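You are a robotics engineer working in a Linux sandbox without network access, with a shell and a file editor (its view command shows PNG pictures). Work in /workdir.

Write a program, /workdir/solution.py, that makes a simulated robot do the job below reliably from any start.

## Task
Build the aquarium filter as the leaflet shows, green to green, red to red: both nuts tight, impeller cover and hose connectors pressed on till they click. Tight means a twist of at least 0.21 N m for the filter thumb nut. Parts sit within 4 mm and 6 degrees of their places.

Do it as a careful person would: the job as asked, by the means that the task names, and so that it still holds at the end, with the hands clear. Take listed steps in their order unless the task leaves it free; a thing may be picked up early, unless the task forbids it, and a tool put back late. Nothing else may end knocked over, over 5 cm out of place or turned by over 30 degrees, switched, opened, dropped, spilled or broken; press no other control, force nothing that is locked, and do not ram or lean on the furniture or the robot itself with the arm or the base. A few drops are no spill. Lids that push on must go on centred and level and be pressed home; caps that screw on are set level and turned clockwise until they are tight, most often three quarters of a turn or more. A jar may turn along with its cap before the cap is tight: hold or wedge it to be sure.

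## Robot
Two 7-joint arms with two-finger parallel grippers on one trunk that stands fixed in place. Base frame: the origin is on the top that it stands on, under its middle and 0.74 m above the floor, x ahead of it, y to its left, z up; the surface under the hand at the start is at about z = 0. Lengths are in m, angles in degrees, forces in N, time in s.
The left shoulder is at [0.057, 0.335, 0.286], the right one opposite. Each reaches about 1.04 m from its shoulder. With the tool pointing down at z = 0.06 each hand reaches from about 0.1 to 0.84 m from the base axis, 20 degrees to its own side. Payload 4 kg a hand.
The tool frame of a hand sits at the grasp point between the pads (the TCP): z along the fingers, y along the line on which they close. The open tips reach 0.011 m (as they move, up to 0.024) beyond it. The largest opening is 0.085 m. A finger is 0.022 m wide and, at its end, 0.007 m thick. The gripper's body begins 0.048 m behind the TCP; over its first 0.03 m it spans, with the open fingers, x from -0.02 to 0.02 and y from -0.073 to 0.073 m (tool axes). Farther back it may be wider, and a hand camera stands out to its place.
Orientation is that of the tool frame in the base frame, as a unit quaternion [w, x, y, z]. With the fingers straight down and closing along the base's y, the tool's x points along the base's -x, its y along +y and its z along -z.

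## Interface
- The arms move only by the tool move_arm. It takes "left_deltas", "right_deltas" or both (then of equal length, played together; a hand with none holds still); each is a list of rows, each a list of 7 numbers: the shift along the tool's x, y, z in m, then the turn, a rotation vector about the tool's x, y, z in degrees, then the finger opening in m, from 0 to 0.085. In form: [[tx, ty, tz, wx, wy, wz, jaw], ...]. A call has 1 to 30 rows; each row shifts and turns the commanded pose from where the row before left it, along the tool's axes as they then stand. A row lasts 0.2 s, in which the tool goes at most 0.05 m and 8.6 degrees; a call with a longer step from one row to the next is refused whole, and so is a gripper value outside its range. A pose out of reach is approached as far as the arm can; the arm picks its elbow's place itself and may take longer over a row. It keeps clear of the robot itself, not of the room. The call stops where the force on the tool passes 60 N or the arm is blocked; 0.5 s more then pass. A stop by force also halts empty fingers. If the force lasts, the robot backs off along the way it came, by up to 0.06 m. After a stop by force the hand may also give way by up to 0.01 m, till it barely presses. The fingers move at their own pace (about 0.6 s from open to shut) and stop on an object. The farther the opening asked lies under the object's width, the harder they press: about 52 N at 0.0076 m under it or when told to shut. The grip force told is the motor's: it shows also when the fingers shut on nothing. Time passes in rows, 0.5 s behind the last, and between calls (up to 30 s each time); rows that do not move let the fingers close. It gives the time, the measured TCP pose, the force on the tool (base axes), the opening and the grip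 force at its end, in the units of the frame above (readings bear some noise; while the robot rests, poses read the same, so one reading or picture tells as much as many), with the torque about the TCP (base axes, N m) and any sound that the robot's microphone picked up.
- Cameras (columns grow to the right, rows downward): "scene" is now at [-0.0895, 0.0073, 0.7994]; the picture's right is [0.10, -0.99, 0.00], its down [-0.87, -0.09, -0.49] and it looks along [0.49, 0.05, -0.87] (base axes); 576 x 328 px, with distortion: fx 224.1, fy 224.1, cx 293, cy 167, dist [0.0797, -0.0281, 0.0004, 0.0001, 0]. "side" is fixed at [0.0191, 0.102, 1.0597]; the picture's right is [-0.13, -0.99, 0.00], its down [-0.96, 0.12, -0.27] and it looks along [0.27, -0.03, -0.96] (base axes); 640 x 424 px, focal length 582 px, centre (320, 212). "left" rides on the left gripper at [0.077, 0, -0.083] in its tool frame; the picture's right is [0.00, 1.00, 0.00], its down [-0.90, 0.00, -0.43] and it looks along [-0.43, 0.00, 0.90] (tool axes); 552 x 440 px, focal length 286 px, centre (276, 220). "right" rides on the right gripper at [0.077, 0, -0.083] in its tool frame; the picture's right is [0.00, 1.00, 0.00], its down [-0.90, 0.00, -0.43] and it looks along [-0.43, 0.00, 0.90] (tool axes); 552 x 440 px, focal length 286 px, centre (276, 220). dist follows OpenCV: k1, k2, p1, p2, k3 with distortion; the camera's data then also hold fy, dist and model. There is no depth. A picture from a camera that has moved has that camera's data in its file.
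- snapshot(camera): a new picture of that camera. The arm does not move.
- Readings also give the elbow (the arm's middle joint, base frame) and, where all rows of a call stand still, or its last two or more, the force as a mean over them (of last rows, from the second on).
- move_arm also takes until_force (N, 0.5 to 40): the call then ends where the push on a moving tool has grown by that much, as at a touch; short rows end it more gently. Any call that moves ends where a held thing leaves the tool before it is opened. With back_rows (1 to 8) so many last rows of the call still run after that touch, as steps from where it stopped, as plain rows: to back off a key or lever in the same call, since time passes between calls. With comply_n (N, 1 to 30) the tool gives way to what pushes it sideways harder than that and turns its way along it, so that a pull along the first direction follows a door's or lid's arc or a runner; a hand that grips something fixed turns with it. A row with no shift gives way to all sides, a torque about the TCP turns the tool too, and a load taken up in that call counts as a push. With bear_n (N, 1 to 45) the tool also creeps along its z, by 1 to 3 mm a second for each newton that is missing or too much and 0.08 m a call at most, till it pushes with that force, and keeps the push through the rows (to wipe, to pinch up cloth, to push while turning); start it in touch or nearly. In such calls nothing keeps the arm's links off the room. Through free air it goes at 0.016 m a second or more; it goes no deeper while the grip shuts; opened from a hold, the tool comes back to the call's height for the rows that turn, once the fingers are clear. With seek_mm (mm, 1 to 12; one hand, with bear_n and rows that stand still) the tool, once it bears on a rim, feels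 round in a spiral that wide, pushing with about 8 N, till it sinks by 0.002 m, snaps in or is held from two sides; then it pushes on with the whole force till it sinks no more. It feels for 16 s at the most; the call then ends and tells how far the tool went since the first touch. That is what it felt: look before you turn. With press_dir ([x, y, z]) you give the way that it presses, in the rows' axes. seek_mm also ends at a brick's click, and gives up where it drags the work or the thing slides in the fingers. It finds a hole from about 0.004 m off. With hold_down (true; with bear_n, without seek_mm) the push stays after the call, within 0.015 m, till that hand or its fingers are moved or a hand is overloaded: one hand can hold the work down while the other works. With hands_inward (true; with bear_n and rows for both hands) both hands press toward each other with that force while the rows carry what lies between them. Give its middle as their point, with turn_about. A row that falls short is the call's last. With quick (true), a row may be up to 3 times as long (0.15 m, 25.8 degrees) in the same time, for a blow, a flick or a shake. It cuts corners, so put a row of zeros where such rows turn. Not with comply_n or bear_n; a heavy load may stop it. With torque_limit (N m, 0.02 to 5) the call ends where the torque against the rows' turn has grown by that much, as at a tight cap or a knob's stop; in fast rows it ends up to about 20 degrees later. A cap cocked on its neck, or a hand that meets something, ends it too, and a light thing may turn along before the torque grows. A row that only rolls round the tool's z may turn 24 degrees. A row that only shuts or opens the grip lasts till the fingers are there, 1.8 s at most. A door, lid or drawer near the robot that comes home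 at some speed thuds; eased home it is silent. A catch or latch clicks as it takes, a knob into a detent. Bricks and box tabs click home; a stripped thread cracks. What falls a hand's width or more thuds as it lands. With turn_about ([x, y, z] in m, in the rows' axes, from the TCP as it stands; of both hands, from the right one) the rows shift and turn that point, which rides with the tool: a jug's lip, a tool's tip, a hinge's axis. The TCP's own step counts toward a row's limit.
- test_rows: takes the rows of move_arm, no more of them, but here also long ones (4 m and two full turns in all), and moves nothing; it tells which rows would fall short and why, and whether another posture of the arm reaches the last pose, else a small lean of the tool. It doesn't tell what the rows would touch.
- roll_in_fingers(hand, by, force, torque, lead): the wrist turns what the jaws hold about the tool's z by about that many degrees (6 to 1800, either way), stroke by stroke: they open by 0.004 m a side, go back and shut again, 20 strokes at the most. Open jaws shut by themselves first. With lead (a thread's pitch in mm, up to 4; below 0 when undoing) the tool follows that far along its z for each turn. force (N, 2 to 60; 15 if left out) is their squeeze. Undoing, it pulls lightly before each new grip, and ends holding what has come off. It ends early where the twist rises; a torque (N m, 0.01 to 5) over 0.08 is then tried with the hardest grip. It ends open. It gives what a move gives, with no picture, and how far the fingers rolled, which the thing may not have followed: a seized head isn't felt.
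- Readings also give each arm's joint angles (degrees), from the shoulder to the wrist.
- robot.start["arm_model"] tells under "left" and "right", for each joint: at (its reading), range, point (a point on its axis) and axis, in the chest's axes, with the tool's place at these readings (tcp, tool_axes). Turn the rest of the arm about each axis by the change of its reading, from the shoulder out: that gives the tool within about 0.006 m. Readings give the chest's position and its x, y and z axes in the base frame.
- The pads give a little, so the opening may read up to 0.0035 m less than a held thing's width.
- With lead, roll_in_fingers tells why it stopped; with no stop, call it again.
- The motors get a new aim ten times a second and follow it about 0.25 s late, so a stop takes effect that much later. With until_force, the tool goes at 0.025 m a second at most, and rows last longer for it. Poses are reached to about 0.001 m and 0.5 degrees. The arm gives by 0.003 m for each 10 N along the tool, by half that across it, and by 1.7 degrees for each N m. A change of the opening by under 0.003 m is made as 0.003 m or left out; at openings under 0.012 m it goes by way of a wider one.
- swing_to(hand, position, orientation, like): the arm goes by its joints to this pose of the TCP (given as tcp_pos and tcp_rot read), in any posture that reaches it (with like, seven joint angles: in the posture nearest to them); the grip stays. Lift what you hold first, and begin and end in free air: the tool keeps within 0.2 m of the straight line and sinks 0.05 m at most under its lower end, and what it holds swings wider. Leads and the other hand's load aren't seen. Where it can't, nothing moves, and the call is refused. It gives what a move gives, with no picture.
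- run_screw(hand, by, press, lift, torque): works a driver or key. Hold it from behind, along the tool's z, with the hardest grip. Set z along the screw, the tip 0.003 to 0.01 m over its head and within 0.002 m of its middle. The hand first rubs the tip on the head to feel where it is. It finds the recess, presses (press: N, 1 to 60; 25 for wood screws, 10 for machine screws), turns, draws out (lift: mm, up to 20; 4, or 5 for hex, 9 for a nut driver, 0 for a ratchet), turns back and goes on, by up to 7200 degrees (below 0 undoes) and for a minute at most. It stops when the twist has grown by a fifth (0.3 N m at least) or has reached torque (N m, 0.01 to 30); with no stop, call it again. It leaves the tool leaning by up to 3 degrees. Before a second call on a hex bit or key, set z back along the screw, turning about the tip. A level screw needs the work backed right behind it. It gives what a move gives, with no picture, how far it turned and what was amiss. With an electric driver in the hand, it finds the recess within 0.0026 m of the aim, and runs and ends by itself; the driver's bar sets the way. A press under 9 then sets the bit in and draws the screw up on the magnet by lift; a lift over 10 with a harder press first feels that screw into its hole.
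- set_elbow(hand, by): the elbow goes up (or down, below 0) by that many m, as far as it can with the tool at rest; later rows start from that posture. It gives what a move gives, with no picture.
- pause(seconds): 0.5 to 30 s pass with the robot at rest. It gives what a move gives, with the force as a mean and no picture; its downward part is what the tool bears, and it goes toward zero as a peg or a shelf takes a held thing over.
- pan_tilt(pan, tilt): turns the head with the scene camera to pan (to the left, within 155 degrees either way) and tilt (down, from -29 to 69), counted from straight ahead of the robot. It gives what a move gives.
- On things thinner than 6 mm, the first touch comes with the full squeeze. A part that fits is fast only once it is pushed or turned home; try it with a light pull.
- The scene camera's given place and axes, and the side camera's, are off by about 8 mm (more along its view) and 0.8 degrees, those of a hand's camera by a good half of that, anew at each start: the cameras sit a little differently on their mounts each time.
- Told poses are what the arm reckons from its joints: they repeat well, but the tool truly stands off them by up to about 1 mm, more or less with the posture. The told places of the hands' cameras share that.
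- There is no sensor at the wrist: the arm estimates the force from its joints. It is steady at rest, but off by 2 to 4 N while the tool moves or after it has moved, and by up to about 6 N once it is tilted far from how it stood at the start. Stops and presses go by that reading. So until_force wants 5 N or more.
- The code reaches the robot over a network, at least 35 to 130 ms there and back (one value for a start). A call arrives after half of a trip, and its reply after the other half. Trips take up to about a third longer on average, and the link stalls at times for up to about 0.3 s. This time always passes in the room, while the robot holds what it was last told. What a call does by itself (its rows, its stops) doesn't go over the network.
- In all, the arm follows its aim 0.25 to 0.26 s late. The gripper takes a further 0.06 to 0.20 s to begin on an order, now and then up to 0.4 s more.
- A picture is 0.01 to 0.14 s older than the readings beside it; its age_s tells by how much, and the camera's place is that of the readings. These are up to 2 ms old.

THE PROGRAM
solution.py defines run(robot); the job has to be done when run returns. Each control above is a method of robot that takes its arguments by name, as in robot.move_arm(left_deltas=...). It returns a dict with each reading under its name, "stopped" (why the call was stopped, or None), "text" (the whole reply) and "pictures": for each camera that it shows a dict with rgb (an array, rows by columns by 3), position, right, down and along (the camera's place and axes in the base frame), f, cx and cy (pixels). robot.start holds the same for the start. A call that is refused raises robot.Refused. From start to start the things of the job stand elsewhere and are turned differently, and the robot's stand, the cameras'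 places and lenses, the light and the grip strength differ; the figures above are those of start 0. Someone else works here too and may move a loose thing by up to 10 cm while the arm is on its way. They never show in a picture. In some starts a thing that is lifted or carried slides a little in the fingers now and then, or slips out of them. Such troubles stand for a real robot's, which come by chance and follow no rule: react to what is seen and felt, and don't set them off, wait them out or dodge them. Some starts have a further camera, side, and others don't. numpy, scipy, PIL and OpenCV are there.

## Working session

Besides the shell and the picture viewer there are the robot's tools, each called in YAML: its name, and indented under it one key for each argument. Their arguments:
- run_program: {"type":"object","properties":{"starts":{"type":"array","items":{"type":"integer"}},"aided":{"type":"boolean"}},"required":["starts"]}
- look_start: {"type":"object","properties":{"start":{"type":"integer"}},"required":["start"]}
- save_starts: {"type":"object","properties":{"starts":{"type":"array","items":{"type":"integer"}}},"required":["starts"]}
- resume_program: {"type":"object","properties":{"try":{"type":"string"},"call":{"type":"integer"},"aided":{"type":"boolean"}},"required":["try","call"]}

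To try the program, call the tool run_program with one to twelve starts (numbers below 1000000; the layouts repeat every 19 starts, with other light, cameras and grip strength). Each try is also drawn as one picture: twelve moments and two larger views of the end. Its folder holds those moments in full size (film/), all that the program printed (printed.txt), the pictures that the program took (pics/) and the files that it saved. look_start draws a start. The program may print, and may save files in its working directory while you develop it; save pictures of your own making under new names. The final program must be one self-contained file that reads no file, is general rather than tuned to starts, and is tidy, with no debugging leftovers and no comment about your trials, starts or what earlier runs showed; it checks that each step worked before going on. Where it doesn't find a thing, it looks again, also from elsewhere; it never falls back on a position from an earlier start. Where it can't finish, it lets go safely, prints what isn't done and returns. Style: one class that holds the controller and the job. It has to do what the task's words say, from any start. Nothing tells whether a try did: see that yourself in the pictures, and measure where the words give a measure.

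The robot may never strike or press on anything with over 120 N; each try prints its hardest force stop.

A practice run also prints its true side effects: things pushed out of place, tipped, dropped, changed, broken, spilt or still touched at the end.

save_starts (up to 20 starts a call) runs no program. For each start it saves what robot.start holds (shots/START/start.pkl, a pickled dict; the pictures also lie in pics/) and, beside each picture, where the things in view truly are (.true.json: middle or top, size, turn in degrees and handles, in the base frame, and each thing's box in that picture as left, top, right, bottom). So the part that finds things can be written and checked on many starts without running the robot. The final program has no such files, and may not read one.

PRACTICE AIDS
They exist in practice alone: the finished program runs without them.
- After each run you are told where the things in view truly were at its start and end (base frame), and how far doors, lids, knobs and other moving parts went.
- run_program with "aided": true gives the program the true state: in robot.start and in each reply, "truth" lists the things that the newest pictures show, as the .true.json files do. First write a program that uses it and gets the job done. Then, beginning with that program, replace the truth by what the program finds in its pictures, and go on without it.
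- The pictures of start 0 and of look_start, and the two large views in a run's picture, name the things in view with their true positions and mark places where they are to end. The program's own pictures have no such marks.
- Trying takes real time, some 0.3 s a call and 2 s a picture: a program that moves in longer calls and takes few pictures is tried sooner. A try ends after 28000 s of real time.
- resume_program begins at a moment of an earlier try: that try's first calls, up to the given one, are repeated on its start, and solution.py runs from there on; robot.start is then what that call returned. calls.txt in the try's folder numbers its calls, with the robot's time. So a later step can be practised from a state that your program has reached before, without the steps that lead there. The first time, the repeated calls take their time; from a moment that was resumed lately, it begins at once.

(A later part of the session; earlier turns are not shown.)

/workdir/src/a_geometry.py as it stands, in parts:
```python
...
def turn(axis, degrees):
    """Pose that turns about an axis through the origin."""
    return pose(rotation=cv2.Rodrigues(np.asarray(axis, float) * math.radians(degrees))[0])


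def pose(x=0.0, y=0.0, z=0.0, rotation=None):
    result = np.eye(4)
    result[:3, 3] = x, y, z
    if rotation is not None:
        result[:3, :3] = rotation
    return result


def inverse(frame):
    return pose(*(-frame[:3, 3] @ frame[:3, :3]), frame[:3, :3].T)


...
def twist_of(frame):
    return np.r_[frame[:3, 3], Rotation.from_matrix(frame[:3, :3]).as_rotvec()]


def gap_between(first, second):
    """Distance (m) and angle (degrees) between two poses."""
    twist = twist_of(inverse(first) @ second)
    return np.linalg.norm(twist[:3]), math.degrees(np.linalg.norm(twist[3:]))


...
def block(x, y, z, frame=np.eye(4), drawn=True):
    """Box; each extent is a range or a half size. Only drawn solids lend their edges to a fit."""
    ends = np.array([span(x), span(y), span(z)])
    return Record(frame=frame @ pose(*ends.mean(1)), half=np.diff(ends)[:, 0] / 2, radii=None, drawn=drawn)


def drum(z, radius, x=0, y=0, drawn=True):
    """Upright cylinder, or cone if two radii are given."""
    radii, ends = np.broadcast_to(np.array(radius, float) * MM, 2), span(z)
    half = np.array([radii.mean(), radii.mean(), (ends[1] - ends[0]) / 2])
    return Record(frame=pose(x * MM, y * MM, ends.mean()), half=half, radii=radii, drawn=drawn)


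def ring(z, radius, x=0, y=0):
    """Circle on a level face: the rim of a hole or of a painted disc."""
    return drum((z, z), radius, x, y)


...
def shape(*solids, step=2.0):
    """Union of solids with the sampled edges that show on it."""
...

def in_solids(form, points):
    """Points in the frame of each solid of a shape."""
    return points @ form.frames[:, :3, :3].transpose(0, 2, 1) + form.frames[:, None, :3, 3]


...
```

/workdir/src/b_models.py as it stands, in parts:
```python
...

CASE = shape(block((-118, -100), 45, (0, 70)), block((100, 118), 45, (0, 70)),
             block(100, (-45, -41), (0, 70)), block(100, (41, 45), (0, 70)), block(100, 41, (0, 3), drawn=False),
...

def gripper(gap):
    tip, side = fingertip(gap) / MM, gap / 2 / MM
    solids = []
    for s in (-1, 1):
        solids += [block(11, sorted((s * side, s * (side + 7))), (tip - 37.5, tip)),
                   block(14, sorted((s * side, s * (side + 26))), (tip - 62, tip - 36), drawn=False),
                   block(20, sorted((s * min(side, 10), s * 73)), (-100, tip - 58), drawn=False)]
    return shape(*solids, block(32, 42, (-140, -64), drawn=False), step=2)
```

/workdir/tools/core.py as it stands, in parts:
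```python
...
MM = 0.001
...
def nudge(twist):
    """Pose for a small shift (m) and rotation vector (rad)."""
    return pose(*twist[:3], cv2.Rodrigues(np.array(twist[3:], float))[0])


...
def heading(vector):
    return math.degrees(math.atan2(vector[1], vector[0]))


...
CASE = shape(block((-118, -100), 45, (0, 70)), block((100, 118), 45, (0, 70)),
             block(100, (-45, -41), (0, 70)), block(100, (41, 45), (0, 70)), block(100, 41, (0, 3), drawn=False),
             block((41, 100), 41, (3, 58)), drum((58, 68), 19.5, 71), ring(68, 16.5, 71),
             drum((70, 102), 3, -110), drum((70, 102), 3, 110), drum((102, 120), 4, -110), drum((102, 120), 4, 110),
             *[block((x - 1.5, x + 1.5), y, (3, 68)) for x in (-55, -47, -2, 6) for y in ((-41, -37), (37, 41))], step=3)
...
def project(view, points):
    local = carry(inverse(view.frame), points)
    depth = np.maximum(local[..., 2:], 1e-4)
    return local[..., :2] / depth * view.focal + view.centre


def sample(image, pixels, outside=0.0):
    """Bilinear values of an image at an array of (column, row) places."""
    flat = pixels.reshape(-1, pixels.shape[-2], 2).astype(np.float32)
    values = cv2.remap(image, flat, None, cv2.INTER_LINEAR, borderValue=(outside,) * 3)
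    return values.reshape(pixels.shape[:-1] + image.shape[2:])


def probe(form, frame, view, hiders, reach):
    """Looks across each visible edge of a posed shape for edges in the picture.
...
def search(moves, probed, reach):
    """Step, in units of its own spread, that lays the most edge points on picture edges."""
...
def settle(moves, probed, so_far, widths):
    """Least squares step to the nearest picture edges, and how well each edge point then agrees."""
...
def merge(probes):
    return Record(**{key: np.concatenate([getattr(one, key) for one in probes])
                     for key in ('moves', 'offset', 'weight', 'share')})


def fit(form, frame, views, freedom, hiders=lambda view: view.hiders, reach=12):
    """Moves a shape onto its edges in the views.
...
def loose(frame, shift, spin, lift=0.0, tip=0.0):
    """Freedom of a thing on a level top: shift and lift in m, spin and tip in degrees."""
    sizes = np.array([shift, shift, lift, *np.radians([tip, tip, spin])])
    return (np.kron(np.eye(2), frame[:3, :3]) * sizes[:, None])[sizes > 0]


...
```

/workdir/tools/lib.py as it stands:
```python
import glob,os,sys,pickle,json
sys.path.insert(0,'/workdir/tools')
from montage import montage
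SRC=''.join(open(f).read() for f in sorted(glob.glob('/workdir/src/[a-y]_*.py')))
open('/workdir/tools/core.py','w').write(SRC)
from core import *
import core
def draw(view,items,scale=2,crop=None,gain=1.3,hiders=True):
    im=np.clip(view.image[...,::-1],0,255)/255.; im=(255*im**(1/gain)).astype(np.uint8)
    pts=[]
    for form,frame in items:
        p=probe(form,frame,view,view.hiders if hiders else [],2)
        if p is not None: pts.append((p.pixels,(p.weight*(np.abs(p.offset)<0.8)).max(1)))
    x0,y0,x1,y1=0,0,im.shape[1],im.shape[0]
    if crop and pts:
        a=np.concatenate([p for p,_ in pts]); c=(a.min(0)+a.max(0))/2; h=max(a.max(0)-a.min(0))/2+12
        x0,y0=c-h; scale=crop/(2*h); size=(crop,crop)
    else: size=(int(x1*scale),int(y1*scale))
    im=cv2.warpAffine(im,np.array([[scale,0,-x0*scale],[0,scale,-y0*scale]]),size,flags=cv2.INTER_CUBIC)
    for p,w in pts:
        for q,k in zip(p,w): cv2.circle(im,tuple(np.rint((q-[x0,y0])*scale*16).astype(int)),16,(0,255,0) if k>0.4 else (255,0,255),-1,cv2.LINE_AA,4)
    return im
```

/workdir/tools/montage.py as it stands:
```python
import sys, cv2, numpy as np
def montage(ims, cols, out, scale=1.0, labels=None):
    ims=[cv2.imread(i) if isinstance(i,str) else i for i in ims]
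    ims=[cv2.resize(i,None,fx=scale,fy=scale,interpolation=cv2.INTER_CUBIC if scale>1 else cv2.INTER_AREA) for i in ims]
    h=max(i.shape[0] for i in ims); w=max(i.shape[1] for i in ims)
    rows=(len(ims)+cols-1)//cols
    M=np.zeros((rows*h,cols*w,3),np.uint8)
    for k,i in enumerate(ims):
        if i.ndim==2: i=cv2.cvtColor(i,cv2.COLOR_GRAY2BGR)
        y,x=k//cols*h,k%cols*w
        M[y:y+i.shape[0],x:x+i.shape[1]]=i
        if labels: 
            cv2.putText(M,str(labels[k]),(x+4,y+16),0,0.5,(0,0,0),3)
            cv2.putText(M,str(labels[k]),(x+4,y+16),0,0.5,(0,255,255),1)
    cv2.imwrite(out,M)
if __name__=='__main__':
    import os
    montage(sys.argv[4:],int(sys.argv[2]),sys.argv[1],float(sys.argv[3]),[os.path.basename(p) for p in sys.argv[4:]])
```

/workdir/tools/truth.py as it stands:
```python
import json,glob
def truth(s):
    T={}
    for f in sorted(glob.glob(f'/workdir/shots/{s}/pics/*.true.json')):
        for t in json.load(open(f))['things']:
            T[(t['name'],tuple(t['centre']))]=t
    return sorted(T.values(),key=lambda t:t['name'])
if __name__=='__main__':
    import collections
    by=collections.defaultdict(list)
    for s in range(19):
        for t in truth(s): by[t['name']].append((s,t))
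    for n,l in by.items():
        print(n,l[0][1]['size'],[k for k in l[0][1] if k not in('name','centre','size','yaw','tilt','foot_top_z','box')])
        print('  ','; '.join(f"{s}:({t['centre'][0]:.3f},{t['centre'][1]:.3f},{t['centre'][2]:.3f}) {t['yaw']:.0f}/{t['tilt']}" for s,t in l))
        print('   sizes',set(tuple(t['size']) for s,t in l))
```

View /workdir/view/a.png

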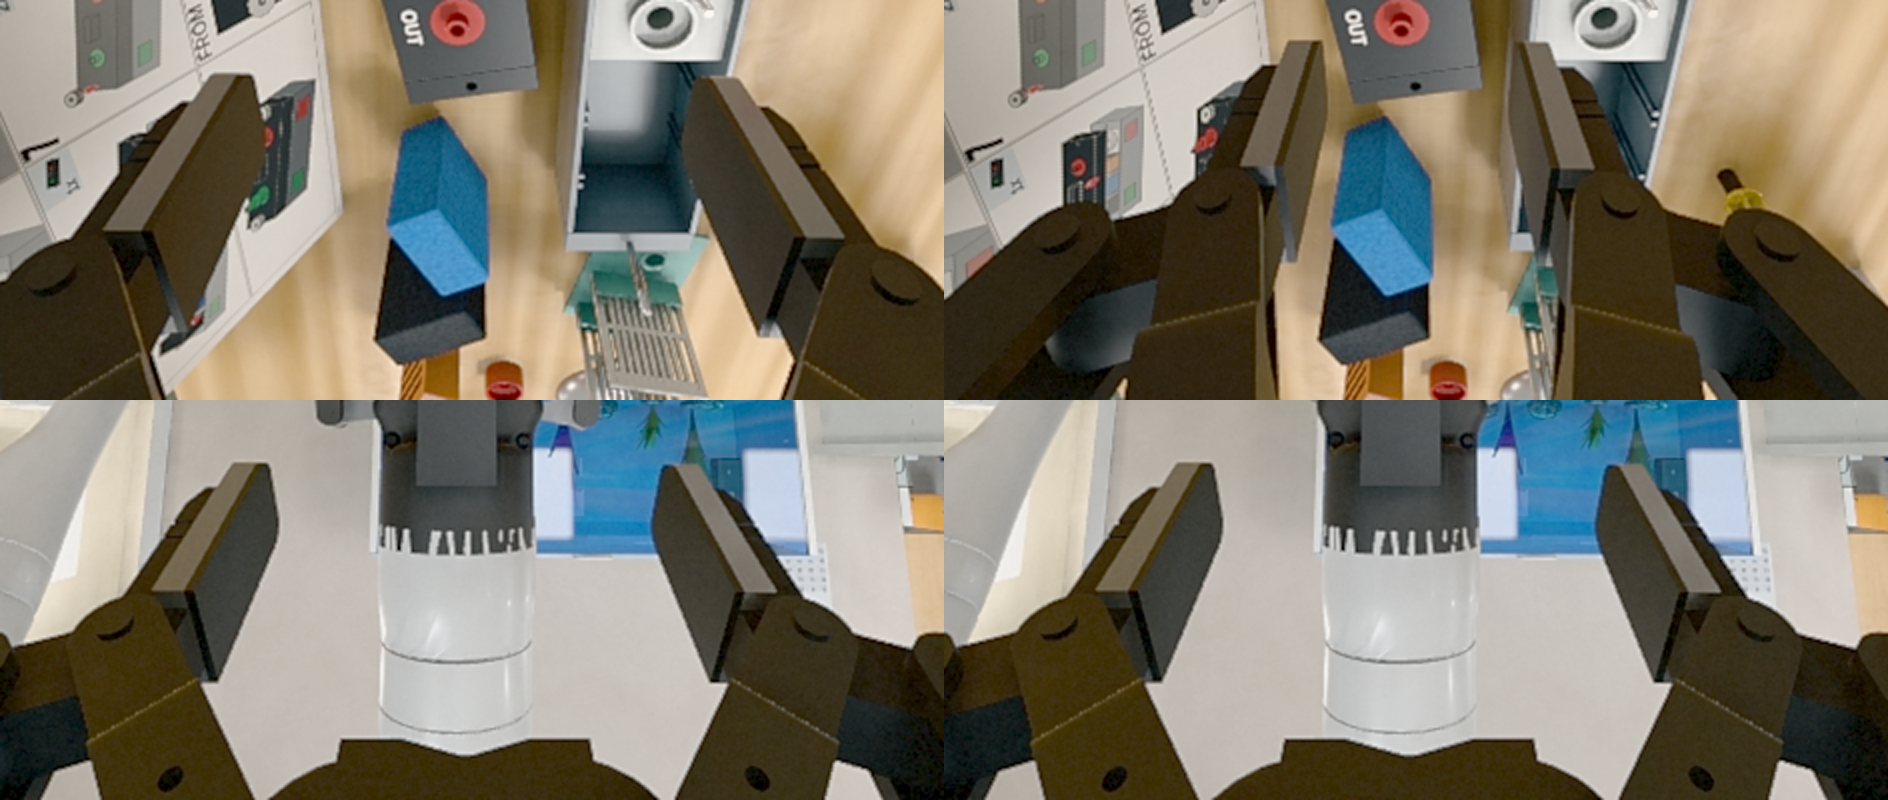

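```bash
cd /workdir && python - <<'E'
import re
s=open('src/b_models.py').read()
a=s.index('CASE = shape'); b=s.index('def gripper')
s=s[:a]+'''CASE = shape(block((-119, -100), 45, (0, 70)), block((100, 119), 45, (0, 70)),
             block(100, (-45, -41), (0, 70)), block(100, (41, 45), (0, 70)), block(100, 41, (0, 3), drawn=False),
             block((41, 100), 41, (3, 60)), drum((60, 68), 19.5, 71), ring(68, 16.5, 71),
             drum((70, 120), 3, -110), drum((70, 120), 3, 110),
             *[block((x - 1.5, x + 1.5), y, (3, 68)) for x in (-56.4, -48.2, -2.7, 5.5) for y in ((-41, -37.3), (37.3, 41))], step=3)
LID = shape(block(119, 45, (0, 36)), block(21.5, 6, (36, 55.5)), *[s for x in (-58, 58) for s in
            (drum((36, 47.5), 7.1, x), ring(36.7, 17.4, x), ring(47.5, 4.4, x))], ring(36, 4.1, -110), ring(36, 4.1, 110), step=3)
FOAM = shape(block(19.4, 39.4, (0, 90)), step=3)
CARBON = shape(block(15.2, 39.3, (0, 90)), step=3)
GRID = shape(block(2, 40, (0, 90)), step=3)
STAND = shape(block(65, 48, (0, 5)), drum((5, 22), 10.4, 45), ring(22, 8, 45),
              *[block((x - 1.5, x + 1.5), 35, (5, 26)) for x in (-54.5, -45.5, -9.5, -0.5)], step=3)
COVER = shape(drum((0, 20.5), 22), drum((20.5, 33), 8), ring(33, 5.3))
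NUT = shape(drum((0, 4), 8, drawn=False), drum((4, 17), 13.5), ring(17, 3.5), step=1.5)
IMPELLER = shape(drum((0, 28), 7), drum((28, 30), 14.5), drum((30, 43), 4.9),
                 *[block(14.3, 1, (30, 43), turn(Z, a)) for a in (0, 60, 120)], step=1.5)
CONNECTOR = shape(drum((0, 22), 11.8), drum((22, 24.5), (11.8, 9)), ring(0, 7.7), drum((24.5, 30), 6.7),
                  *[drum((z, z + 6), (7.6, 6.3)) for z in (30, 36, 42)], step=1.5)


'''+s[b:]
open('src/b_models.py','w').write(s)
s=open('src/a_geometry.py').read()
s=s.replace('''def gap_between''','''def adjoint(frame):
    """Matrix that rewrites a twist given in the frame into the axes that the frame is given in."""
    result = np.kron(np.eye(2), frame[:3, :3])
    result[:3, 3:] = np.cross(frame[:3, 3], frame[:3, :3].T).T
    return result


def gap_between''')
open('src/a_geometry.py','w').write(s)
E
cat > tools/data.py <<'E'
from lib import *
from truth import truth
MOUNT=pose(0.077,0,-0.083,np.array([[0,1,0],[-0.903,0,-0.4297],[-0.4297,0,0.903]]).T)
RUNS={0:'runs/004_start0',**{s:f'runs/005_start{s}' for s in (1,2,3,4,5,6,8,11,12,13,16,17)}}
def at(x,y,yaw,z=0): return pose(x,y,z)@turn(Z,yaw)
def load(s):
    d=pickle.load(open('/workdir/'+RUNS[s]+'/log.pkl','rb')); V=[]
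    for e in d['log']:
        p=e['pic']; R=np.array([p['right'],p['down'],p['along']]).T; told=pose(*p['position'],Rotation.from_matrix(R).as_matrix())
        tool=told@inverse(MOUNT)
        V.append(Record(hand=e['hand'],tag=e['tag'],image=cv2.imdecode(p['rgb'],1).astype(np.float32),frame=told,told=told,tool=tool,focal=p['f'],centre=np.array([p['cx']-.5,p['cy']-.5]),gap=e['reading'][e['hand']+'_finger_gap'],reading=e['reading'],hiders=[(gripper(0.085),tool)]))
    return V
E
cat > tools/t0.py <<'E'
from data import *
for s in (0,1,5):
    V=load(s)
    for h in('left','right'):
        L=[]
        for v in V:
            if v.hand!=h: continue
            r=v.reading; q=r[h+'_tcp_rot']; T=pose(*r[h+'_tcp_pos'],Rotation.from_quat([*q[1:],q[0]]).as_matrix())
            L.append(twist_of(inverse(MOUNT)@inverse(T)@v.told))
        print(s,h,np.round(np.mean(L,0)*1e3,2),np.round(np.std(L,0)*1e3,2),v.focal,v.centre,v.gap)
E
python tools/t0.py
```

```text
0 left [-0.64 -0.22  0.41 -1.21 -0.01  0.25] [0.24 0.18 0.18 1.3  0.58 0.54] 286.2 [275.5 219.5] 0.0853
0 right [ 0.44  0.17  0.65 -0.65 -0.2   0.1 ] [0.22 0.2  0.16 1.55 0.63 0.84] 286.2 [275.5 219.5] 0.0853
1 left [-0.6  -0.31  0.41 -1.01  0.21 -0.15] [0.13 0.19 0.11 1.54 0.85 0.87] 286.2 [275.5 219.5] 0.0853
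1 right [ 0.48  0.27  0.59 -0.33  0.09 -0.32] [0.14 0.17 0.11 1.49 0.98 1.  ] 286.2 [275.5 219.5] 0.0853
5 left [-0.71 -0.17  0.37 -0.51 -0.14 -0.95] [0.26 0.25 0.13 2.56 0.99 2.05] 286.2 [275.5 219.5] 0.0853
5 right [ 0.29  0.23  0.54 -0.83  0.23  0.1 ] [0.13 0.14 0.15 0.91 1.12 0.57] 286.2 [275.5 219.5] 0.0853
```

```bash
cd /workdir && cat > tools/t0.py <<'E'
from data import *
for h in('left','right'):
    L=[]
    for s in range(19):
        r=pickle.load(open(f'shots/{s}/start.pkl','rb')); p=r['pictures'][h]
        R=np.array([p['right'],p['down'],p['along']]).T; told=pose(*p['position'],Rotation.from_matrix(R).as_matrix())
        q=r[h+'_tcp_rot']; T=pose(*r[h+'_tcp_pos'],Rotation.from_quat([*q[1:],q[0]]).as_matrix())
        M=inverse(T)@told; L.append(np.r_[M[:3,3]*1e3,np.degrees(np.arctan2(-M[0,2],M[2,2])),np.degrees(M[1,2]),np.degrees(M[0,0])])
    print(h,np.round(np.mean(L,0),3),np.round(np.std(L,0),3),p['f'],p['position'],p['along'],{k:v for k,v in p.items() if k not in('rgb',)}.keys())
print(set(pickle.load(open(f'shots/{s}/start.pkl','rb'))['pictures'][h]['f'] for s in range(19) for h in ('left','right')))
E
python tools/t0.py
```

```text
left [ 7.7014e+01 -6.2600e-01 -8.2627e+01  2.5479e+01  1.7000e-02  1.4000e-02] [0.173 0.107 0.172 0.058 0.056 0.044] 286.2 [0.3821 0.0236 0.4529] [ 4.314e-01  1.000e-04 -9.022e-01] dict_keys(['position', 'right', 'down', 'along', 'f', 'cx', 'cy', 'age_s'])
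right [ 7.6487e+01  4.5800e-01 -8.2420e+01  2.5483e+01  2.9000e-02  3.3000e-02] [0.32  0.132 0.572 0.05  0.078 0.058] 286.2 [ 0.3621 -0.4394  0.3516] [ 0.4322 -0.0013 -0.9018] dict_keys(['position', 'right', 'down', 'along', 'f', 'cx', 'cy', 'age_s'])
{286.2}
```

```bash
cd /workdir && cat > tools/t0.py <<'E'
from data import *
np.set_printoptions(suppress=True,linewidth=200)
for s in (0,1,3):
  for v in load(s):
    h=v.hand; r=v.reading; q=r[h+'_tcp_rot']; T=pose(*r[h+'_tcp_pos'],Rotation.from_quat([*q[1:],q[0]]).as_matrix())
    d=v.tool[:3,3]-T[:3,3]
    if s==0 or v.tag=='calib': print(s,h[0],np.round(T[:3,3],2),round(heading(-T[:3,0])),'tool',np.round(d@T[:3,:3]*1e3,2),'base',np.round(d*1e3,2),'rot',np.round(twist_of(inverse(T)@v.tool)[3:]*1e3,1))
E
python tools/t0.py
```

```text
0 r [ 0.4  -0.58  0.4 ] 0 tool [-0.49  0.34  0.28] base [ 0.45  0.34 -0.35] rot [ 1.   0.1 -0. ]
0 r [ 0.4  -0.35  0.4 ] 0 tool [-0.46  0.22  0.47] base [ 0.39  0.22 -0.53] rot [ 0.6  0.8 -0.7]
0 r [ 0.4 -0.1  0.4] 0 tool [-0.74  0.35  0.59] base [ 0.65  0.34 -0.69] rot [ 0.4  1.3 -0.5]
0 r [ 0.3 -0.1  0.4] 180 tool [-0.59  0.91  0.38] base [-0.53 -0.91 -0.46] rot [ 1.2 -1.7 -0.8]
0 r [ 0.33 -0.35  0.4 ] -180 tool [-0.48  0.28  0.21] base [-0.45 -0.28 -0.28] rot [ 0.1 -2.9  0.7]
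0 r [ 0.3  -0.58  0.4 ] -180 tool [-0.67  0.3   0.7 ] base [-0.56 -0.3  -0.79] rot [-1.6 -1.4  0.7]
0 r [0.33 0.07 0.22] 1 tool [-0.33  0.56  0.47] base [ 0.32  0.57 -0.47] rot [-0.7  1.6  0.3]
0 r [0.31 0.03 0.26] -89 tool [-0.41  0.19  0.27] base [ 0.2  -0.41 -0.27] rot [ 0.9 -2.   0.4]
0 r [0.29 0.07 0.22] -179 tool [-0.39  0.36  0.62] base [-0.39 -0.36 -0.62] rot [-0.7 -2.4  0.9]
0 r [0.31 0.12 0.26] 91 tool [-0.3   0.68  0.7 ] base [-0.69  0.29 -0.7 ] rot [0.1 0.  0.8]
0 l [0.4  0.58 0.4 ] 0 tool [ 0.16 -0.99  0.42] base [-0.22 -0.99 -0.4 ] rot [1.  0.9 0. ]
0 l [0.4  0.35 0.4 ] 0 tool [-0.21 -0.66  0.68] base [ 0.12 -0.66 -0.7 ] rot [-0.2 -0.6 -0.3]
0 l [0.4 0.1 0.4] 0 tool [-0.24 -0.57  0.54] base [ 0.16 -0.57 -0.57] rot [ 0.4  0.9 -0.2]
0 l [0.3 0.1 0.4] -180 tool [-0.23 -0.61  0.13] base [-0.21  0.61 -0.16] rot [-0.1 -2.7  1. ]
0 l [0.33 0.35 0.4 ] -180 tool [-0.11 -0.26  0.23] base [-0.08  0.26 -0.25] rot [ 0.5 -2.5  0.9]
0 l [0.3  0.58 0.4 ] 180 tool [ 0.16 -0.64  0.45] base [ 0.22  0.63 -0.43] rot [-0.2 -2.3 -0.2]
0 l [0.33 0.07 0.22] 1 tool [-0.12 -0.59  0.18] base [ 0.13 -0.59 -0.17] rot [-0.5 -0.4  0.4]
0 l [0.31 0.03 0.26] -89 tool [ 0.15 -1.15  0.12] base [-1.15  0.13 -0.13] rot [-0.1 -1.1  0.9]
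0 l [0.29 0.07 0.22] -179 tool [-0.14 -0.57  0.46] base [-0.14  0.57 -0.46] rot [-0.7 -2.6 -0.7]
0 l [0.31 0.12 0.26] 91 tool [-0.17 -0.44  0.5 ] base [ 0.43  0.17 -0.5 ] rot [-0.9 -1.7  0.4]
1 r [0.31 0.07 0.22] 1 tool [-0.68  0.42  0.6 ] base [ 0.67  0.43 -0.61] rot [-0.5 -0.1  0.9]
1 r [0.29 0.02 0.26] -89 tool [-0.39  0.29  0.49] base [ 0.3  -0.39 -0.49] rot [ 1.5 -0.4 -1.6]
1 r [0.27 0.07 0.22] -179 tool [-0.53  0.66  0.29] base [-0.52 -0.67 -0.29] rot [ 0.3 -2.  -0.7]
1 r [0.29 0.11 0.26] 91 tool [-0.57  0.75  0.43] base [-0.76  0.56 -0.43] rot [ 0.1 -0.9 -1.4]
1 l [0.31 0.06 0.22] 1 tool [-0.01 -0.8   0.57] base [ 0.03 -0.8  -0.57] rot [ 1.   1.6 -0.6]
1 l [0.29 0.02 0.26] -89 tool [-0.03 -0.89  0.58] base [-0.89 -0.05 -0.57] rot [ 1.8 -0.  -1. ]
1 l [0.27 0.06 0.22] -179 tool [-0.21 -0.45  0.17] base [-0.22  0.45 -0.17] rot [-1.3 -1.7 -0.2]
1 l [0.29 0.11 0.26] 91 tool [ 0.3  -0.31  0.47] base [ 0.31 -0.3  -0.47] rot [-1.4 -0.6 -0.8]
3 r [0.23 0.08 0.22] 64 tool [-0.42  0.49  0.29] base [-0.26  0.59 -0.29] rot [-1.3 -1.   0.8]
3 r [0.26 0.04 0.26] -26 tool [-0.04  0.59  0.53] base [ 0.29  0.52 -0.53] rot [-2.7  1.   0. ]
3 r [0.21 0.04 0.22] -116 tool [-0.5   0.07  0.59] base [-0.15 -0.48 -0.59] rot [-0.3 -0.6 -0.3]
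3 r [0.18 0.08 0.26] 154 tool [-0.67  0.19  0.51] base [-0.69  0.12 -0.51] rot [-0.  -2.2 -0.2]
3 l [0.23 0.08 0.22] 64 tool [ 0.17 -0.43  0.5 ] base [ 0.31 -0.34 -0.5 ] rot [-2.8 -0.4  0.1]
3 l [0.26 0.04 0.26] -26 tool [-0.06 -0.47  0.48] base [-0.15 -0.45 -0.48] rot [-0.7  1.2 -0.2]
3 l [0.21 0.04 0.22] -116 tool [ 0.34 -0.89  0.58] base [-0.65  0.69 -0.58] rot [ 1.8 -1.3 -0.1]
3 l [0.18 0.08 0.26] 154 tool [ 0.   -0.52  0.16] base [ 0.23  0.46 -0.16] rot [ 1.2 -2.7 -0.2]
```

```bash
cd /workdir && cat > tools/cal1.py <<'E'
from data import *
np.set_printoptions(suppress=True,linewidth=200)
LENS=np.diag([0.003,0.003,0.007,*np.radians([0.5]*3)])
SWAY=np.diag([3e-4]*3+[6e-4]*3)
def calib(views,frame,form=CASE,verbose=False):
    """case only"""
    n=len(views); free=loose(frame,0.002,1.5,0.0003)
    x=np.zeros(6+len(free)+6*n)
    for it,widths in enumerate([None,(3,2.5,2),(2,1.5,1.2),(1.2,1,1),(1,.8,.7,.7)]):
        P=[];M=[]
        T=frame@nudge(x[6:10]@free)
        for i,v in enumerate(views):
            v.frame=v.tool@nudge(x[10+6*i:16+6*i]@SWAY)@MOUNT@nudge(x[:6]@LENS)
            p=probe(form,T,v,v.hiders,6 if widths else 20)
            if p is None: continue
            m=np.zeros((len(p.moves),len(x)))
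            m[:,:6]=-p.moves@adjoint(inverse(T)@v.frame)@LENS.T
            m[:,6:10]=p.moves@free.T
            m[:,10+6*i:16+6*i]=-p.moves@adjoint(inverse(T)@v.tool)@SWAY.T
            P.append(p);M.append(m)
        pr=merge(P);M=np.concatenate(M)
        if widths is None: x[:10]+=search(M[:,:10],pr,20)
        else:
            st,ag,g=settle(M,pr,x,widths); x+=st
    for i,v in enumerate(views):
        v.frame=v.tool@nudge(x[10+6*i:16+6*i]@SWAY)@MOUNT@nudge(x[:6]@LENS)
    return Record(lens=x[:6]@LENS,frame=frame@nudge(x[6:10]@free),score=ag@pr.share/pr.share.sum(),sway=x[10:].reshape(-1,6),sd=np.sqrt(np.diag(np.linalg.inv(g)))[:6]@LENS)
if __name__=='__main__':
    out={}
    for s in RUNS:
        V=load(s); c=[t for t in truth(s) if t['name']=='filter case'][0]
        for h in('left','right'):
            vs=[v for v in V if v.hand==h]
            if sum(v.tag=='calib' for v in vs)<3: continue
            r=calib(vs,at(*c['centre'][:2],c['yaw']))
            print(s,h[0],np.round(r.lens[:3]*1e3,1),np.round(np.degrees(r.lens[3:]),2),'score %.2f'%r.score,'case',np.round((r.frame[:3,3]-[*c['centre'][:2],0])*1e3,1),round(heading(r.frame[:3,0])-c['yaw'],2),'sway',np.round(r.sway.std(0),1))
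            out[s,h]=(r,[v.frame for v in vs])
    print(np.round(r.sd[:3]*1e3,2),np.degrees(r.sd[3:]))
    pickle.dump(out,open('tools/cal1.pkl','wb'))
E
time python tools/cal1.py
```

```text
0 l [  0.3  -0.  -11.7] [ 0.26  0.61 -0.28] score 0.76 case [-0.3 -1.   0. ] -0.23 sway [0.7 0.8 0.5 0.6 0.5 0.4]
0 r [-0.  -1.2  2.5] [-0.31 -0.45 -0.37] score 0.76 case [-0.3  0.2 -0. ] -0.18 sway [0.4 0.4 0.3 0.5 0.4 0.2]
1 l [ 0.9 -0.4 -1.1] [-0.12  0.39 -0.29] score 0.75 case [-0.4 -0.3  0. ] -0.25 sway [0.3 0.5 0.5 0.7 0.2 0.2]
1 r [-1.3 -2.1 -9.7] [-0.44 -0.23  0.21] score 0.79 case [-0.7  0.3  0.1] -0.33 sway [0.6 0.7 0.3 0.5 0.4 0.3]
2 r [ 2.8 -1.6 -5.1] [-0.21  0.11 -0.06] score 0.73 case [-0.  -0.2 -0. ] -0.38 sway [0.4 0.5 0.5 0.5 0.3 0.2]
3 l [-1.5 -1.7 -2.6] [ 0.03  0.16 -0.71] score 0.80 case [-0.8  0.9 -0. ] -0.39 sway [0.4 0.3 0.4 0.3 0.3 0.3]
3 r [-3.5  0.   3.2] [ 0.31 -0.05 -0.17] score 0.78 case [-0.7  1.2 -0. ] -0.52 sway [0.5 0.7 0.4 0.7 0.3 0.3]
4 l [1.9 5.6 3.3] [-0.03 -0.15 -0.37] score 0.78 case [-0.4  0.6 -0. ] -0.07 sway [0.4 0.7 0.3 0.5 0.2 0.2]
4 r [ 0.6 -0.8 -2.3] [ 0.51 -0.27 -0.23] score 0.75 case [-0.2  0.9 -0. ] -0.07 sway [0.3 0.7 0.4 0.5 0.3 0.5]
5 l [-0.5  1.8 -2.3] [-0.36 -0.37  0.32] score 0.78 case [ 0.6  0.4 -0. ] -0.39 sway [0.4 0.3 0.5 0.3 0.4 0.3]
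5 r [-4.4 -1.6  0.3] [-0.08  0.08 -0.01] score 0.71 case [ 0.1  1.2 -0. ] -0.28 sway [0.4 0.5 0.3 0.4 0.4 0.5]
6 l [-2.5  0.9  3.6] [ 0.07 -0.07  0.2 ] score 0.74 case [-0.1  0.5 -0. ] -0.01 sway [0.3 0.3 0.2 0.4 0.2 0.3]
6 r [ -3.7   2.  -15.2] [ 0.3   0.17 -0.32] score 0.82 case [-0.6  0.5 -0. ] 0.02 sway [0.4 0.7 0.4 0.6 0.3 0.2]
8 l [-3.7  2.1 -3.1] [-0.38  0.04  0.25] score 0.80 case [-0.5  0.4 -0.1] -0.04 sway [0.4 0.4 0.4 0.5 0.3 0.2]
8 r [  1.8  -2.2 -11.1] [-0.02 -0.55 -0.08] score 0.78 case [ 0.1  0.6 -0. ] -0.15 sway [0.5 0.5 0.3 0.4 0.4 0.2]
11 l [-2.7  4.1 -0.8] [-0.11  0.42  0.09] score 0.80 case [-0.7  0.8 -0. ] 0.54 sway [0.3 0.5 0.3 0.5 0.2 0.1]
11 r [ 5.  -3.2 -4.2] [-0.49  0.09 -0.26] score 0.80 case [-0.8  1.2  0. ] 0.39 sway [0.6 0.8 0.3 0.7 0.4 0.3]
12 l [ 0.8 -0.5 10. ] [-0.14  0.01 -0.23] score 0.79 case [ 0.2  0.5 -0. ] -0.22 sway [0.4 0.4 0.4 0.2 0.2 0.1]
12 r [ 2.4 -0.1  4.8] [ 0.02 -0.06  0.2 ] score 0.81 case [0.8 0.9 0.1] -0.29 sway [0.6 0.4 0.5 0.5 0.4 0.4]
13 l [ 0.8  1.2 -4.9] [0.52 0.06 0.35] score 0.78 case [-0.   0.4 -0. ] 0.01 sway [0.5 0.3 0.2 0.4 0.1 0.2]
13 r [-4.5  0.4 -2. ] [0.31 0.57 0.18] score 0.80 case [-1.1  0.  -0. ] 0.06 sway [0.6 1.4 0.5 1.2 0.5 0.2]
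16 l [ 4.2 -0.2 -0.7] [ 0.18 -0.16 -0.19] score 0.77 case [0.3 0.7 0. ] 0.48 sway [0.5 0.7 0.4 0.6 0.3 0.2]
16 r [ 4.1 -2.1 -2. ] [-0.01  0.    0.7 ] score 0.76 case [0.7 1.3 0. ] 0.47 sway [0.2 0.3 0.5 0.3 0.2 0.4]
17 l [ 1.4 -0.2  1.8] [-0.57  0.02 -0.21] score 0.79 case [-0.5  0.4 -0. ] 0.51 sway [0.4 0.7 0.2 0.4 0.3 0.3]
17 r [4.2 1.3 4.6] [-0.03 -0.22 -0.12] score 0.79 case [ 0.2  0.3 -0. ] 0.37 sway [0.6 0.5 0.4 0.6 0.5 0.8]
[0.26 0.27 0.31] [0.03728753 0.03916074 0.04744565]
real	0m13.793s
user	0m25.256s
sys	0m0.224s
```

```bash
cd /workdir && cat > tools/fing.py <<'E'
from data import *
C=pickle.load(open('tools/cal1.pkl','rb'))
S=10
def plane(org,a,b,ra,rb):
    A,B=np.meshgrid(np.arange(ra[0],ra[1],1/S),np.arange(rb[0],rb[1],1/S)); return (np.array(org)+A[...,None]*a+B[...,None]*b)*MM
PL={'side L':(plane([11,0,0],Y,Z,(-62,-32),(-40,20)),(-62,-40)),'side R':(plane([11,0,0],Y,Z,(32,62),(-40,20)),(32,-40)),
 'pad L':(plane([0,-42.65,0],X,Z,(-15,15),(-40,20)),(-15,-40)),'pad R':(plane([0,42.65,0],X,Z,(-15,15),(-40,20)),(-15,-40))}
acc={(k,h):0 for k in PL for h in('left','right')};n={'left':0,'right':0}
for s in RUNS:
    V=load(s)
    for h in('left','right'):
        if (s,h) not in C: continue
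        r,_=C[s,h]; vs=[v for v in V if v.hand==h]; im=np.mean([v.image for v in vs],0)
        v=Record(frame=MOUNT@nudge(r.lens),focal=286.2,centre=vs[0].centre); n[h]+=1
        for k,(P,_) in PL.items(): acc[k,h]=acc[k,h]+sample(im,project(v,P))
ims=[]
for h in('left','right'):
  for k,(P,o) in PL.items():
    im=(255*np.clip(acc[k,h]/n[h]/160,0,1)**0.6).astype(np.uint8)[...,::-1].copy()
    for a in range(-100,100,5):
        x=int((a-o[0])*S); y=int((a-o[1])*S)
        cv2.line(im,(x,0),(x,12),(0,255,0)); cv2.putText(im,str(a),(x-8,24),0,0.35,(0,255,0))
        cv2.line(im,(0,y),(12,y),(0,255,0)); cv2.putText(im,str(a),(14,y+4),0,0.35,(0,255,0))
        for b in range(-100,100,5): cv2.circle(im,(x,int((b-o[1])*S)),1,(0,255,255),-1)
    ims.append(im)
montage(ims,4,'view/a.png')
E
python tools/fing.py
```

```text
(no output)
```

View /workdir/view/a.png

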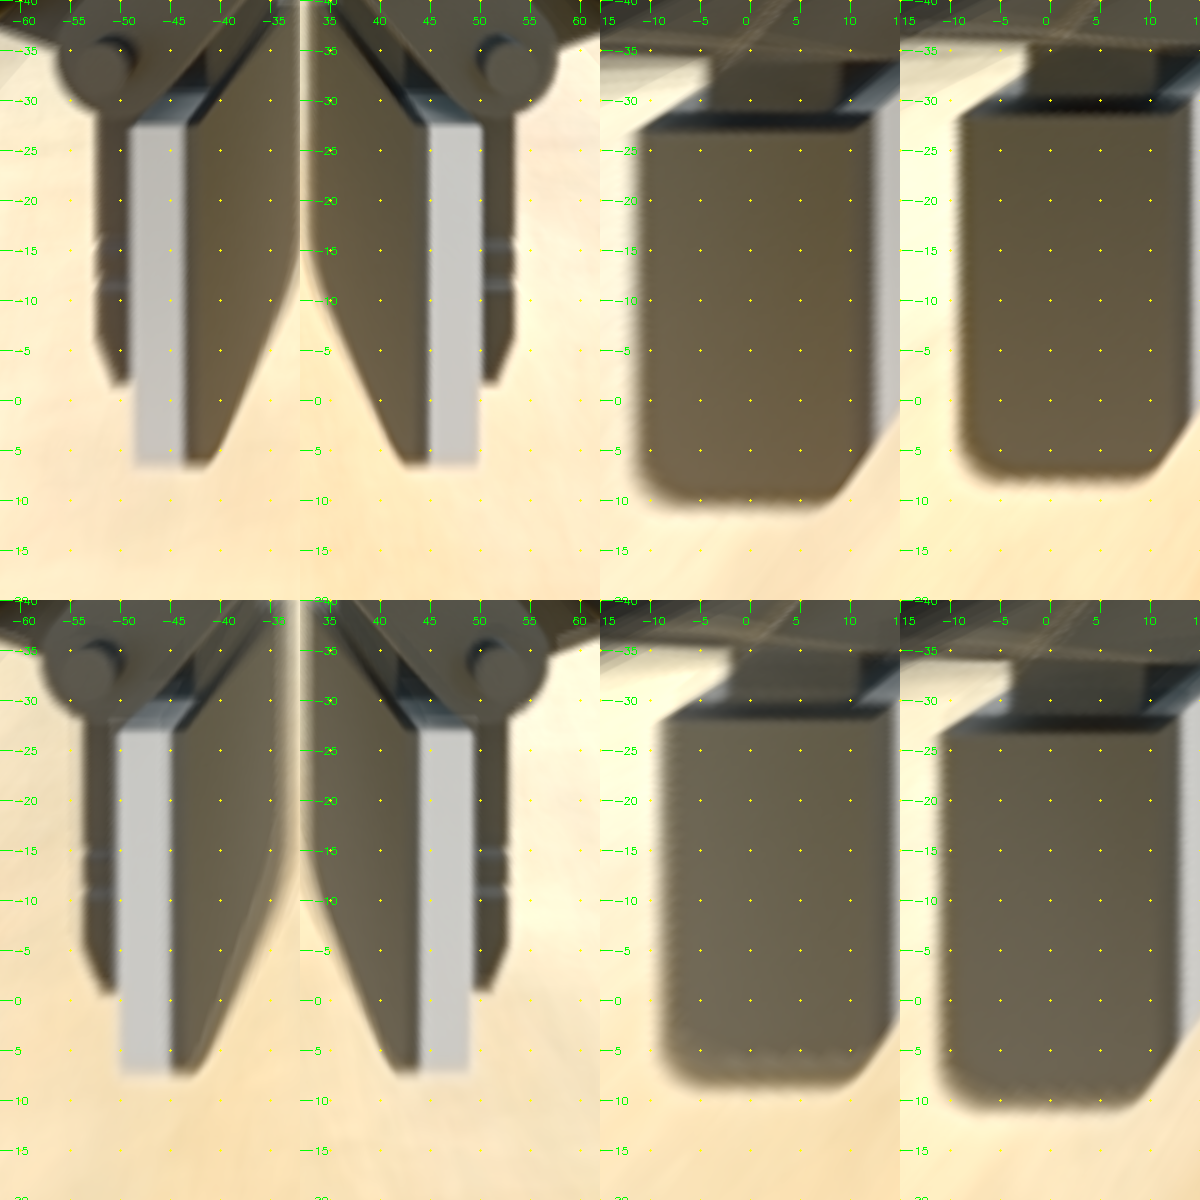

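```bash
cd /workdir
python - <<'E'
s=open('src/a_geometry.py').read()
s=s.replace('''def in_solids''','''def lines(*ends, step=1.5):
    """Shape that consists of bare edges, each given by its two ends."""
    made, edges = shape(block(0.1, 0.1, 0.1), step=step), []
    for start, end in np.array(ends) * MM:
        length = np.linalg.norm(end - start)
        frame = Rotation.align_vectors([(end - start) / length], [Z])[0].as_matrix()
        edges += [(point, frame[:, 0], frame[:, 1]) for point in np.linspace(start, end, round(length / made.step))]
    made.edges = np.array(edges)
    return made


def in_solids''')
open('src/a_geometry.py','w').write(s)
s=open('src/b_models.py').read()
s=s[:s.index('def gripper')]+'''PADS = lines(*[((x0, side * y0, z0), (x1, side * y1, z1)) for side in (-1, 1) for x0, y0, z0, x1, y1, z1 in (
    (-11, 43.05, -25, -11, 43.05, 4), (-5, 43.05, 10.9, 5, 43.05, 10.9), (11, 44.3, -25, 11, 44.3, 5),
    (11, 49.55, -25, 11, 49.55, -5), (11, 45, -26.9, 11, 49, -26.9))])


'''+s[s.index('def gripper'):]
open('src/b_models.py','w').write(s)
E
cat > tools/cal2.py <<'E'
from data import *
np.set_printoptions(suppress=True,linewidth=200)
LENS=np.diag([0.003,0.003,0.007,*np.radians([0.4]*3)])
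SWAY=np.diag([3e-4]*3+[5e-4]*3)
C=pickle.load(open('tools/cal1.pkl','rb'))
FORMS={'filter case':CASE,'filter lid':LID,'blue filter foam':FOAM,'black filter foam':FOAM,'carbon cartridge':CARBON,'impeller cover':COVER,'drip stand':STAND}
def told_tool(v):
    r=v.reading;h=v.hand; q=r[h+'_tcp_rot']; return pose(*r[h+'_tcp_pos'],Rotation.from_quat([*q[1:],q[0]]).as_matrix())
def pads_fit(views,lens):
    v=Record(image=np.mean([v.image for v in views],0),frame=lens,focal=views[0].focal,centre=views[0].centre,hiders=[])
    free=LENS@adjoint(lens).T
    T=np.eye(4)
    for reach in (40,8):
        f=fit(PADS,T,[v],free*(1 if reach>10 else 0.4),reach=reach); T=f.frame
    return inverse(T)@lens,f.score,v
def calib(views,things,lens,padview,wp=1.0):
    n=len(views); k=6+3*len(things); x=np.zeros(k+6*n)
    frees=[loose(f,0.003,2) for _,f in things]
    for widths in [(3,2.5,2),(2,1.5,1.2),(1.2,1,1),(1,.8,.7,.7)]:
        L=lens@nudge(x[:6]@LENS); P=[];M=[]
        padview.frame=L; p=probe(PADS,np.eye(4),padview,[],4); p.share=p.share*wp
        m=np.zeros((len(p.moves),len(x))); m[:,:6]=-p.moves@adjoint(L)@LENS.T; P.append(p);M.append(m)
        frames=[f@nudge(x[6+3*j:9+3*j]@frees[j]) for j,(_,f) in enumerate(things)]
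        for i,v in enumerate(views):
            v.frame=v.tool@nudge(x[k+6*i:k+6*i+6]@SWAY)@L
            for j,(form,_) in enumerate(things):
                T=frames[j]; p=probe(form,T,v,v.hiders+[(things[o][0],frames[o]) for o in range(len(things)) if o!=j],6)
                if p is None: continue
                m=np.zeros((len(p.moves),len(x)))
                m[:,:6]=-p.moves@adjoint(inverse(T)@v.frame)@LENS.T
                m[:,6+3*j:9+3*j]=p.moves@frees[j].T
                m[:,k+6*i:k+6*i+6]=-p.moves@adjoint(inverse(T)@v.tool)@SWAY.T
                P.append(p);M.append(m)
        pr=merge(P);M=np.concatenate(M)
        st,ag,g=settle(M,pr,x,widths); x+=st
    return lens@nudge(x[:6]@LENS)
if __name__=='__main__':
    E={k:[] for k in('pads','survey','all','case')}
    for s in RUNS:
        V=load(s)
        for h in('left','right'):
            if (s,h) not in C: continue
            vs=[v for v in V if v.hand==h]
            off=pose(*np.mean([(inverse(told_tool(v))@v.tool)[:3,3] for v in vs],0))
            for v in vs: v.tool=v.tool@inverse(off)
            ref=off@MOUNT@nudge(C[s,h][0].lens)
            sv=[v for v in vs if v.tag=='survey']
            L,sc,pv=pads_fit(sv,MOUNT)
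            things=[(FORMS[t['name']],at(*t['centre'][:2],t['yaw'])) for t in truth(s) if t['name'] in FORMS]
            res={'pads':L,'survey':calib(sv,things,L,pv),'all':calib(vs,things,L,pv),'case':calib(vs,[t for t in things if t[0] is CASE],L,pv)}
            for k,l in res.items():
                t=twist_of(inverse(ref)@l); E[k].append(np.r_[t[:3]*1e3,np.degrees(t[3:])])
            print(s,h[0],'%.2f'%sc,*[np.round(E[k][-1],2) for k in('pads','survey')])
    for k in E: print(k,np.round(np.mean(E[k],0),2),np.round(np.std(E[k],0),2))
E
time python tools/cal2.py
```

```text
Traceback (most recent call last):
  File "/workdir/tools/cal2.py", line 50, in <module>
    res={'pads':L,'survey':calib(sv,things,L,pv),'all':calib(vs,things,L,pv),'case':calib(vs,[t for t in things if t[0] is CASE],L,pv)}
                           ~~~~~^^^^^^^^^^^^^^^^
  File "/workdir/tools/cal2.py", line 34, in calib
    pr=merge(P);M=np.concatenate(M)
  File "/workdir/tools/core.py", line 322, in merge
    return Record(**{key: np.concatenate([getattr(one, key) for one in probes])
                          ~~~~~~~~~~~~~~^^^^^^^^^^^^^^^^^^^^^^^^^^^^^^^^^^^^^^^
ValueError: all the input array dimensions except for the concatenation axis must match exactly, but along dimension 1, the array at index 0 has size 17 and the array at index 1 has size 25

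real	0m0.791s
user	0m0.966s
sys	0m0.105s
```

```bash
cd /workdir && sed -i 's/padview,\[\],4)/padview,[],6)/' tools/cal2.py && export OMP_NUM_THREADS=1 OPENBLAS_NUM_THREADS=1 && time python tools/cal2.py
```

```text
0 l 0.95 [ 0.7  -0.86 -0.27 -0.2  -0.23  0.02] [ 0.25 -0.14 -1.32 -0.07 -0.03 -0.01]
0 r 0.94 [-0.17 -0.37 -0.33  0.05  0.06 -0.05] [ 0.03 -0.54 -0.41 -0.08 -0.01  0.02]
1 l 0.97 [ 0.32 -0.04 -0.11  0.07 -0.14  0.16] [-0.03 -0.08 -0.33 -0.01 -0.02  0.05]
1 r 0.92 [-0.26 -0.16 -0.38  0.15  0.06  0.  ] [-0.25 -0.54 -0.28 -0.09  0.04 -0.04]
2 r 0.96 [ 0.11 -0.16 -0.09  0.1   0.   -0.06] [ 0.13 -0.27 -0.34 -0.05  0.01 -0.02]
3 l 0.93 [ 0.36 -0.32  0.29 -0.06 -0.18  0.13] [-0.11  0.35 -0.87  0.02  0.01  0.03]
3 r 0.94 [ 0.18 -0.36 -0.28 -0.16 -0.07 -0.02] [-0.01 -0.08 -0.41  0.    0.01 -0.04]
4 l 0.96 [ 0.04 -0.41  0.1  -0.06 -0.04  0.07] [ 0.13 -0.31 -0.14 -0.05 -0.05  0.13]
4 r 0.95 [-0.12 -0.37 -0.06 -0.15  0.04  0.  ] [ 0.04 -0.09 -0.39 -0.03 -0.02  0.05]
5 l 0.96 [-0.32  0.19  0.04  0.16  0.14 -0.08] [-0.1   0.46 -0.89  0.04  0.04 -0.05]
5 r 0.95 [ 0.24  0.01 -0.27  0.13 -0.11  0.15] [-0.05 -0.16 -0.3  -0.02 -0.01  0.05]
6 l 0.97 [-0.19 -0.15  0.02 -0.01  0.04 -0.1 ] [-0.05 -0.1  -0.25 -0.02  0.02  0.  ]
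6 r 0.90 [ 0.77 -0.83 -0.2  -0.34 -0.24  0.02] [ 0.3  -0.31 -0.31 -0.06 -0.04 -0.03]
8 l 0.91 [ 0.25  0.34 -0.24  0.1  -0.09 -0.  ] [ 0.14  0.29 -0.36  0.04 -0.03  0.02]
8 r 0.95 [-0.59 -0.19 -0.15 -0.03  0.19 -0.15] [-0.   -0.09 -0.31 -0.01 -0.01  0.  ]
11 l 0.90 [ 0.22 -0.81  0.18 -0.2  -0.19  0.18] [-0.27 -0.51 -0.07 -0.07  0.01  0.08]
11 r 0.94 [ 0.18 -0.01 -0.31  0.2   0.01 -0.12] [ 0.24 -0.38 -0.27 -0.05  0.   -0.08]
12 l 0.92 [ 0.48  0.08  0.28  0.02 -0.07 -0.02] [ 0.47  0.33 -0.31  0.02 -0.05 -0.  ]
12 r 0.91 [-0.35 -0.22 -0.26 -0.06  0.12 -0.29] [ 0.26 -0.07 -0.33 -0.02 -0.04  0.04]
13 l 0.97 [-0.31 -0.35  0.33 -0.25  0.08 -0.08] [-0.16  0.18 -0.11  0.02  0.03 -0.02]
13 r 0.93 [ 0.41  0.09 -0.28 -0.14 -0.16  0.06] [ 0.04  0.41 -0.38  0.05 -0.01 -0.01]
16 l 0.94 [-0.12 -0.01  0.16 -0.09  0.05 -0.09] [ 0.06  0.5  -0.58  0.03 -0.   -0.01]
16 r 0.95 [-0.43 -0.01 -0.34  0.02  0.14 -0.11] [-0.07  0.01 -0.51 -0.02  0.01 -0.  ]
17 l 0.93 [ 0.15  0.08  0.13  0.17 -0.04 -0.05] [ 0.25 -0.03 -0.15  0.   -0.05  0.03]
17 r 0.87 [-0.68 -0.39 -0.53 -0.19  0.17 -0.1 ] [-0.25 -0.06 -0.68 -0.01  0.01  0.05]
pads [ 0.04 -0.21 -0.1  -0.03 -0.02 -0.02] [0.37 0.3  0.23 0.15 0.13 0.11]
survey [ 0.04 -0.05 -0.41 -0.02 -0.01  0.01] [0.18 0.3  0.27 0.04 0.03 0.04]
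all [ 0.01 -0.1  -0.33 -0.03  0.    0.01] [0.2  0.26 0.15 0.04 0.04 0.03]
case [ 0.01 -0.19 -0.07 -0.03 -0.   -0.  ] [0.18 0.24 0.13 0.03 0.02 0.02]
real	0m49.009s
user	0m48.797s
sys	0m0.196s
```

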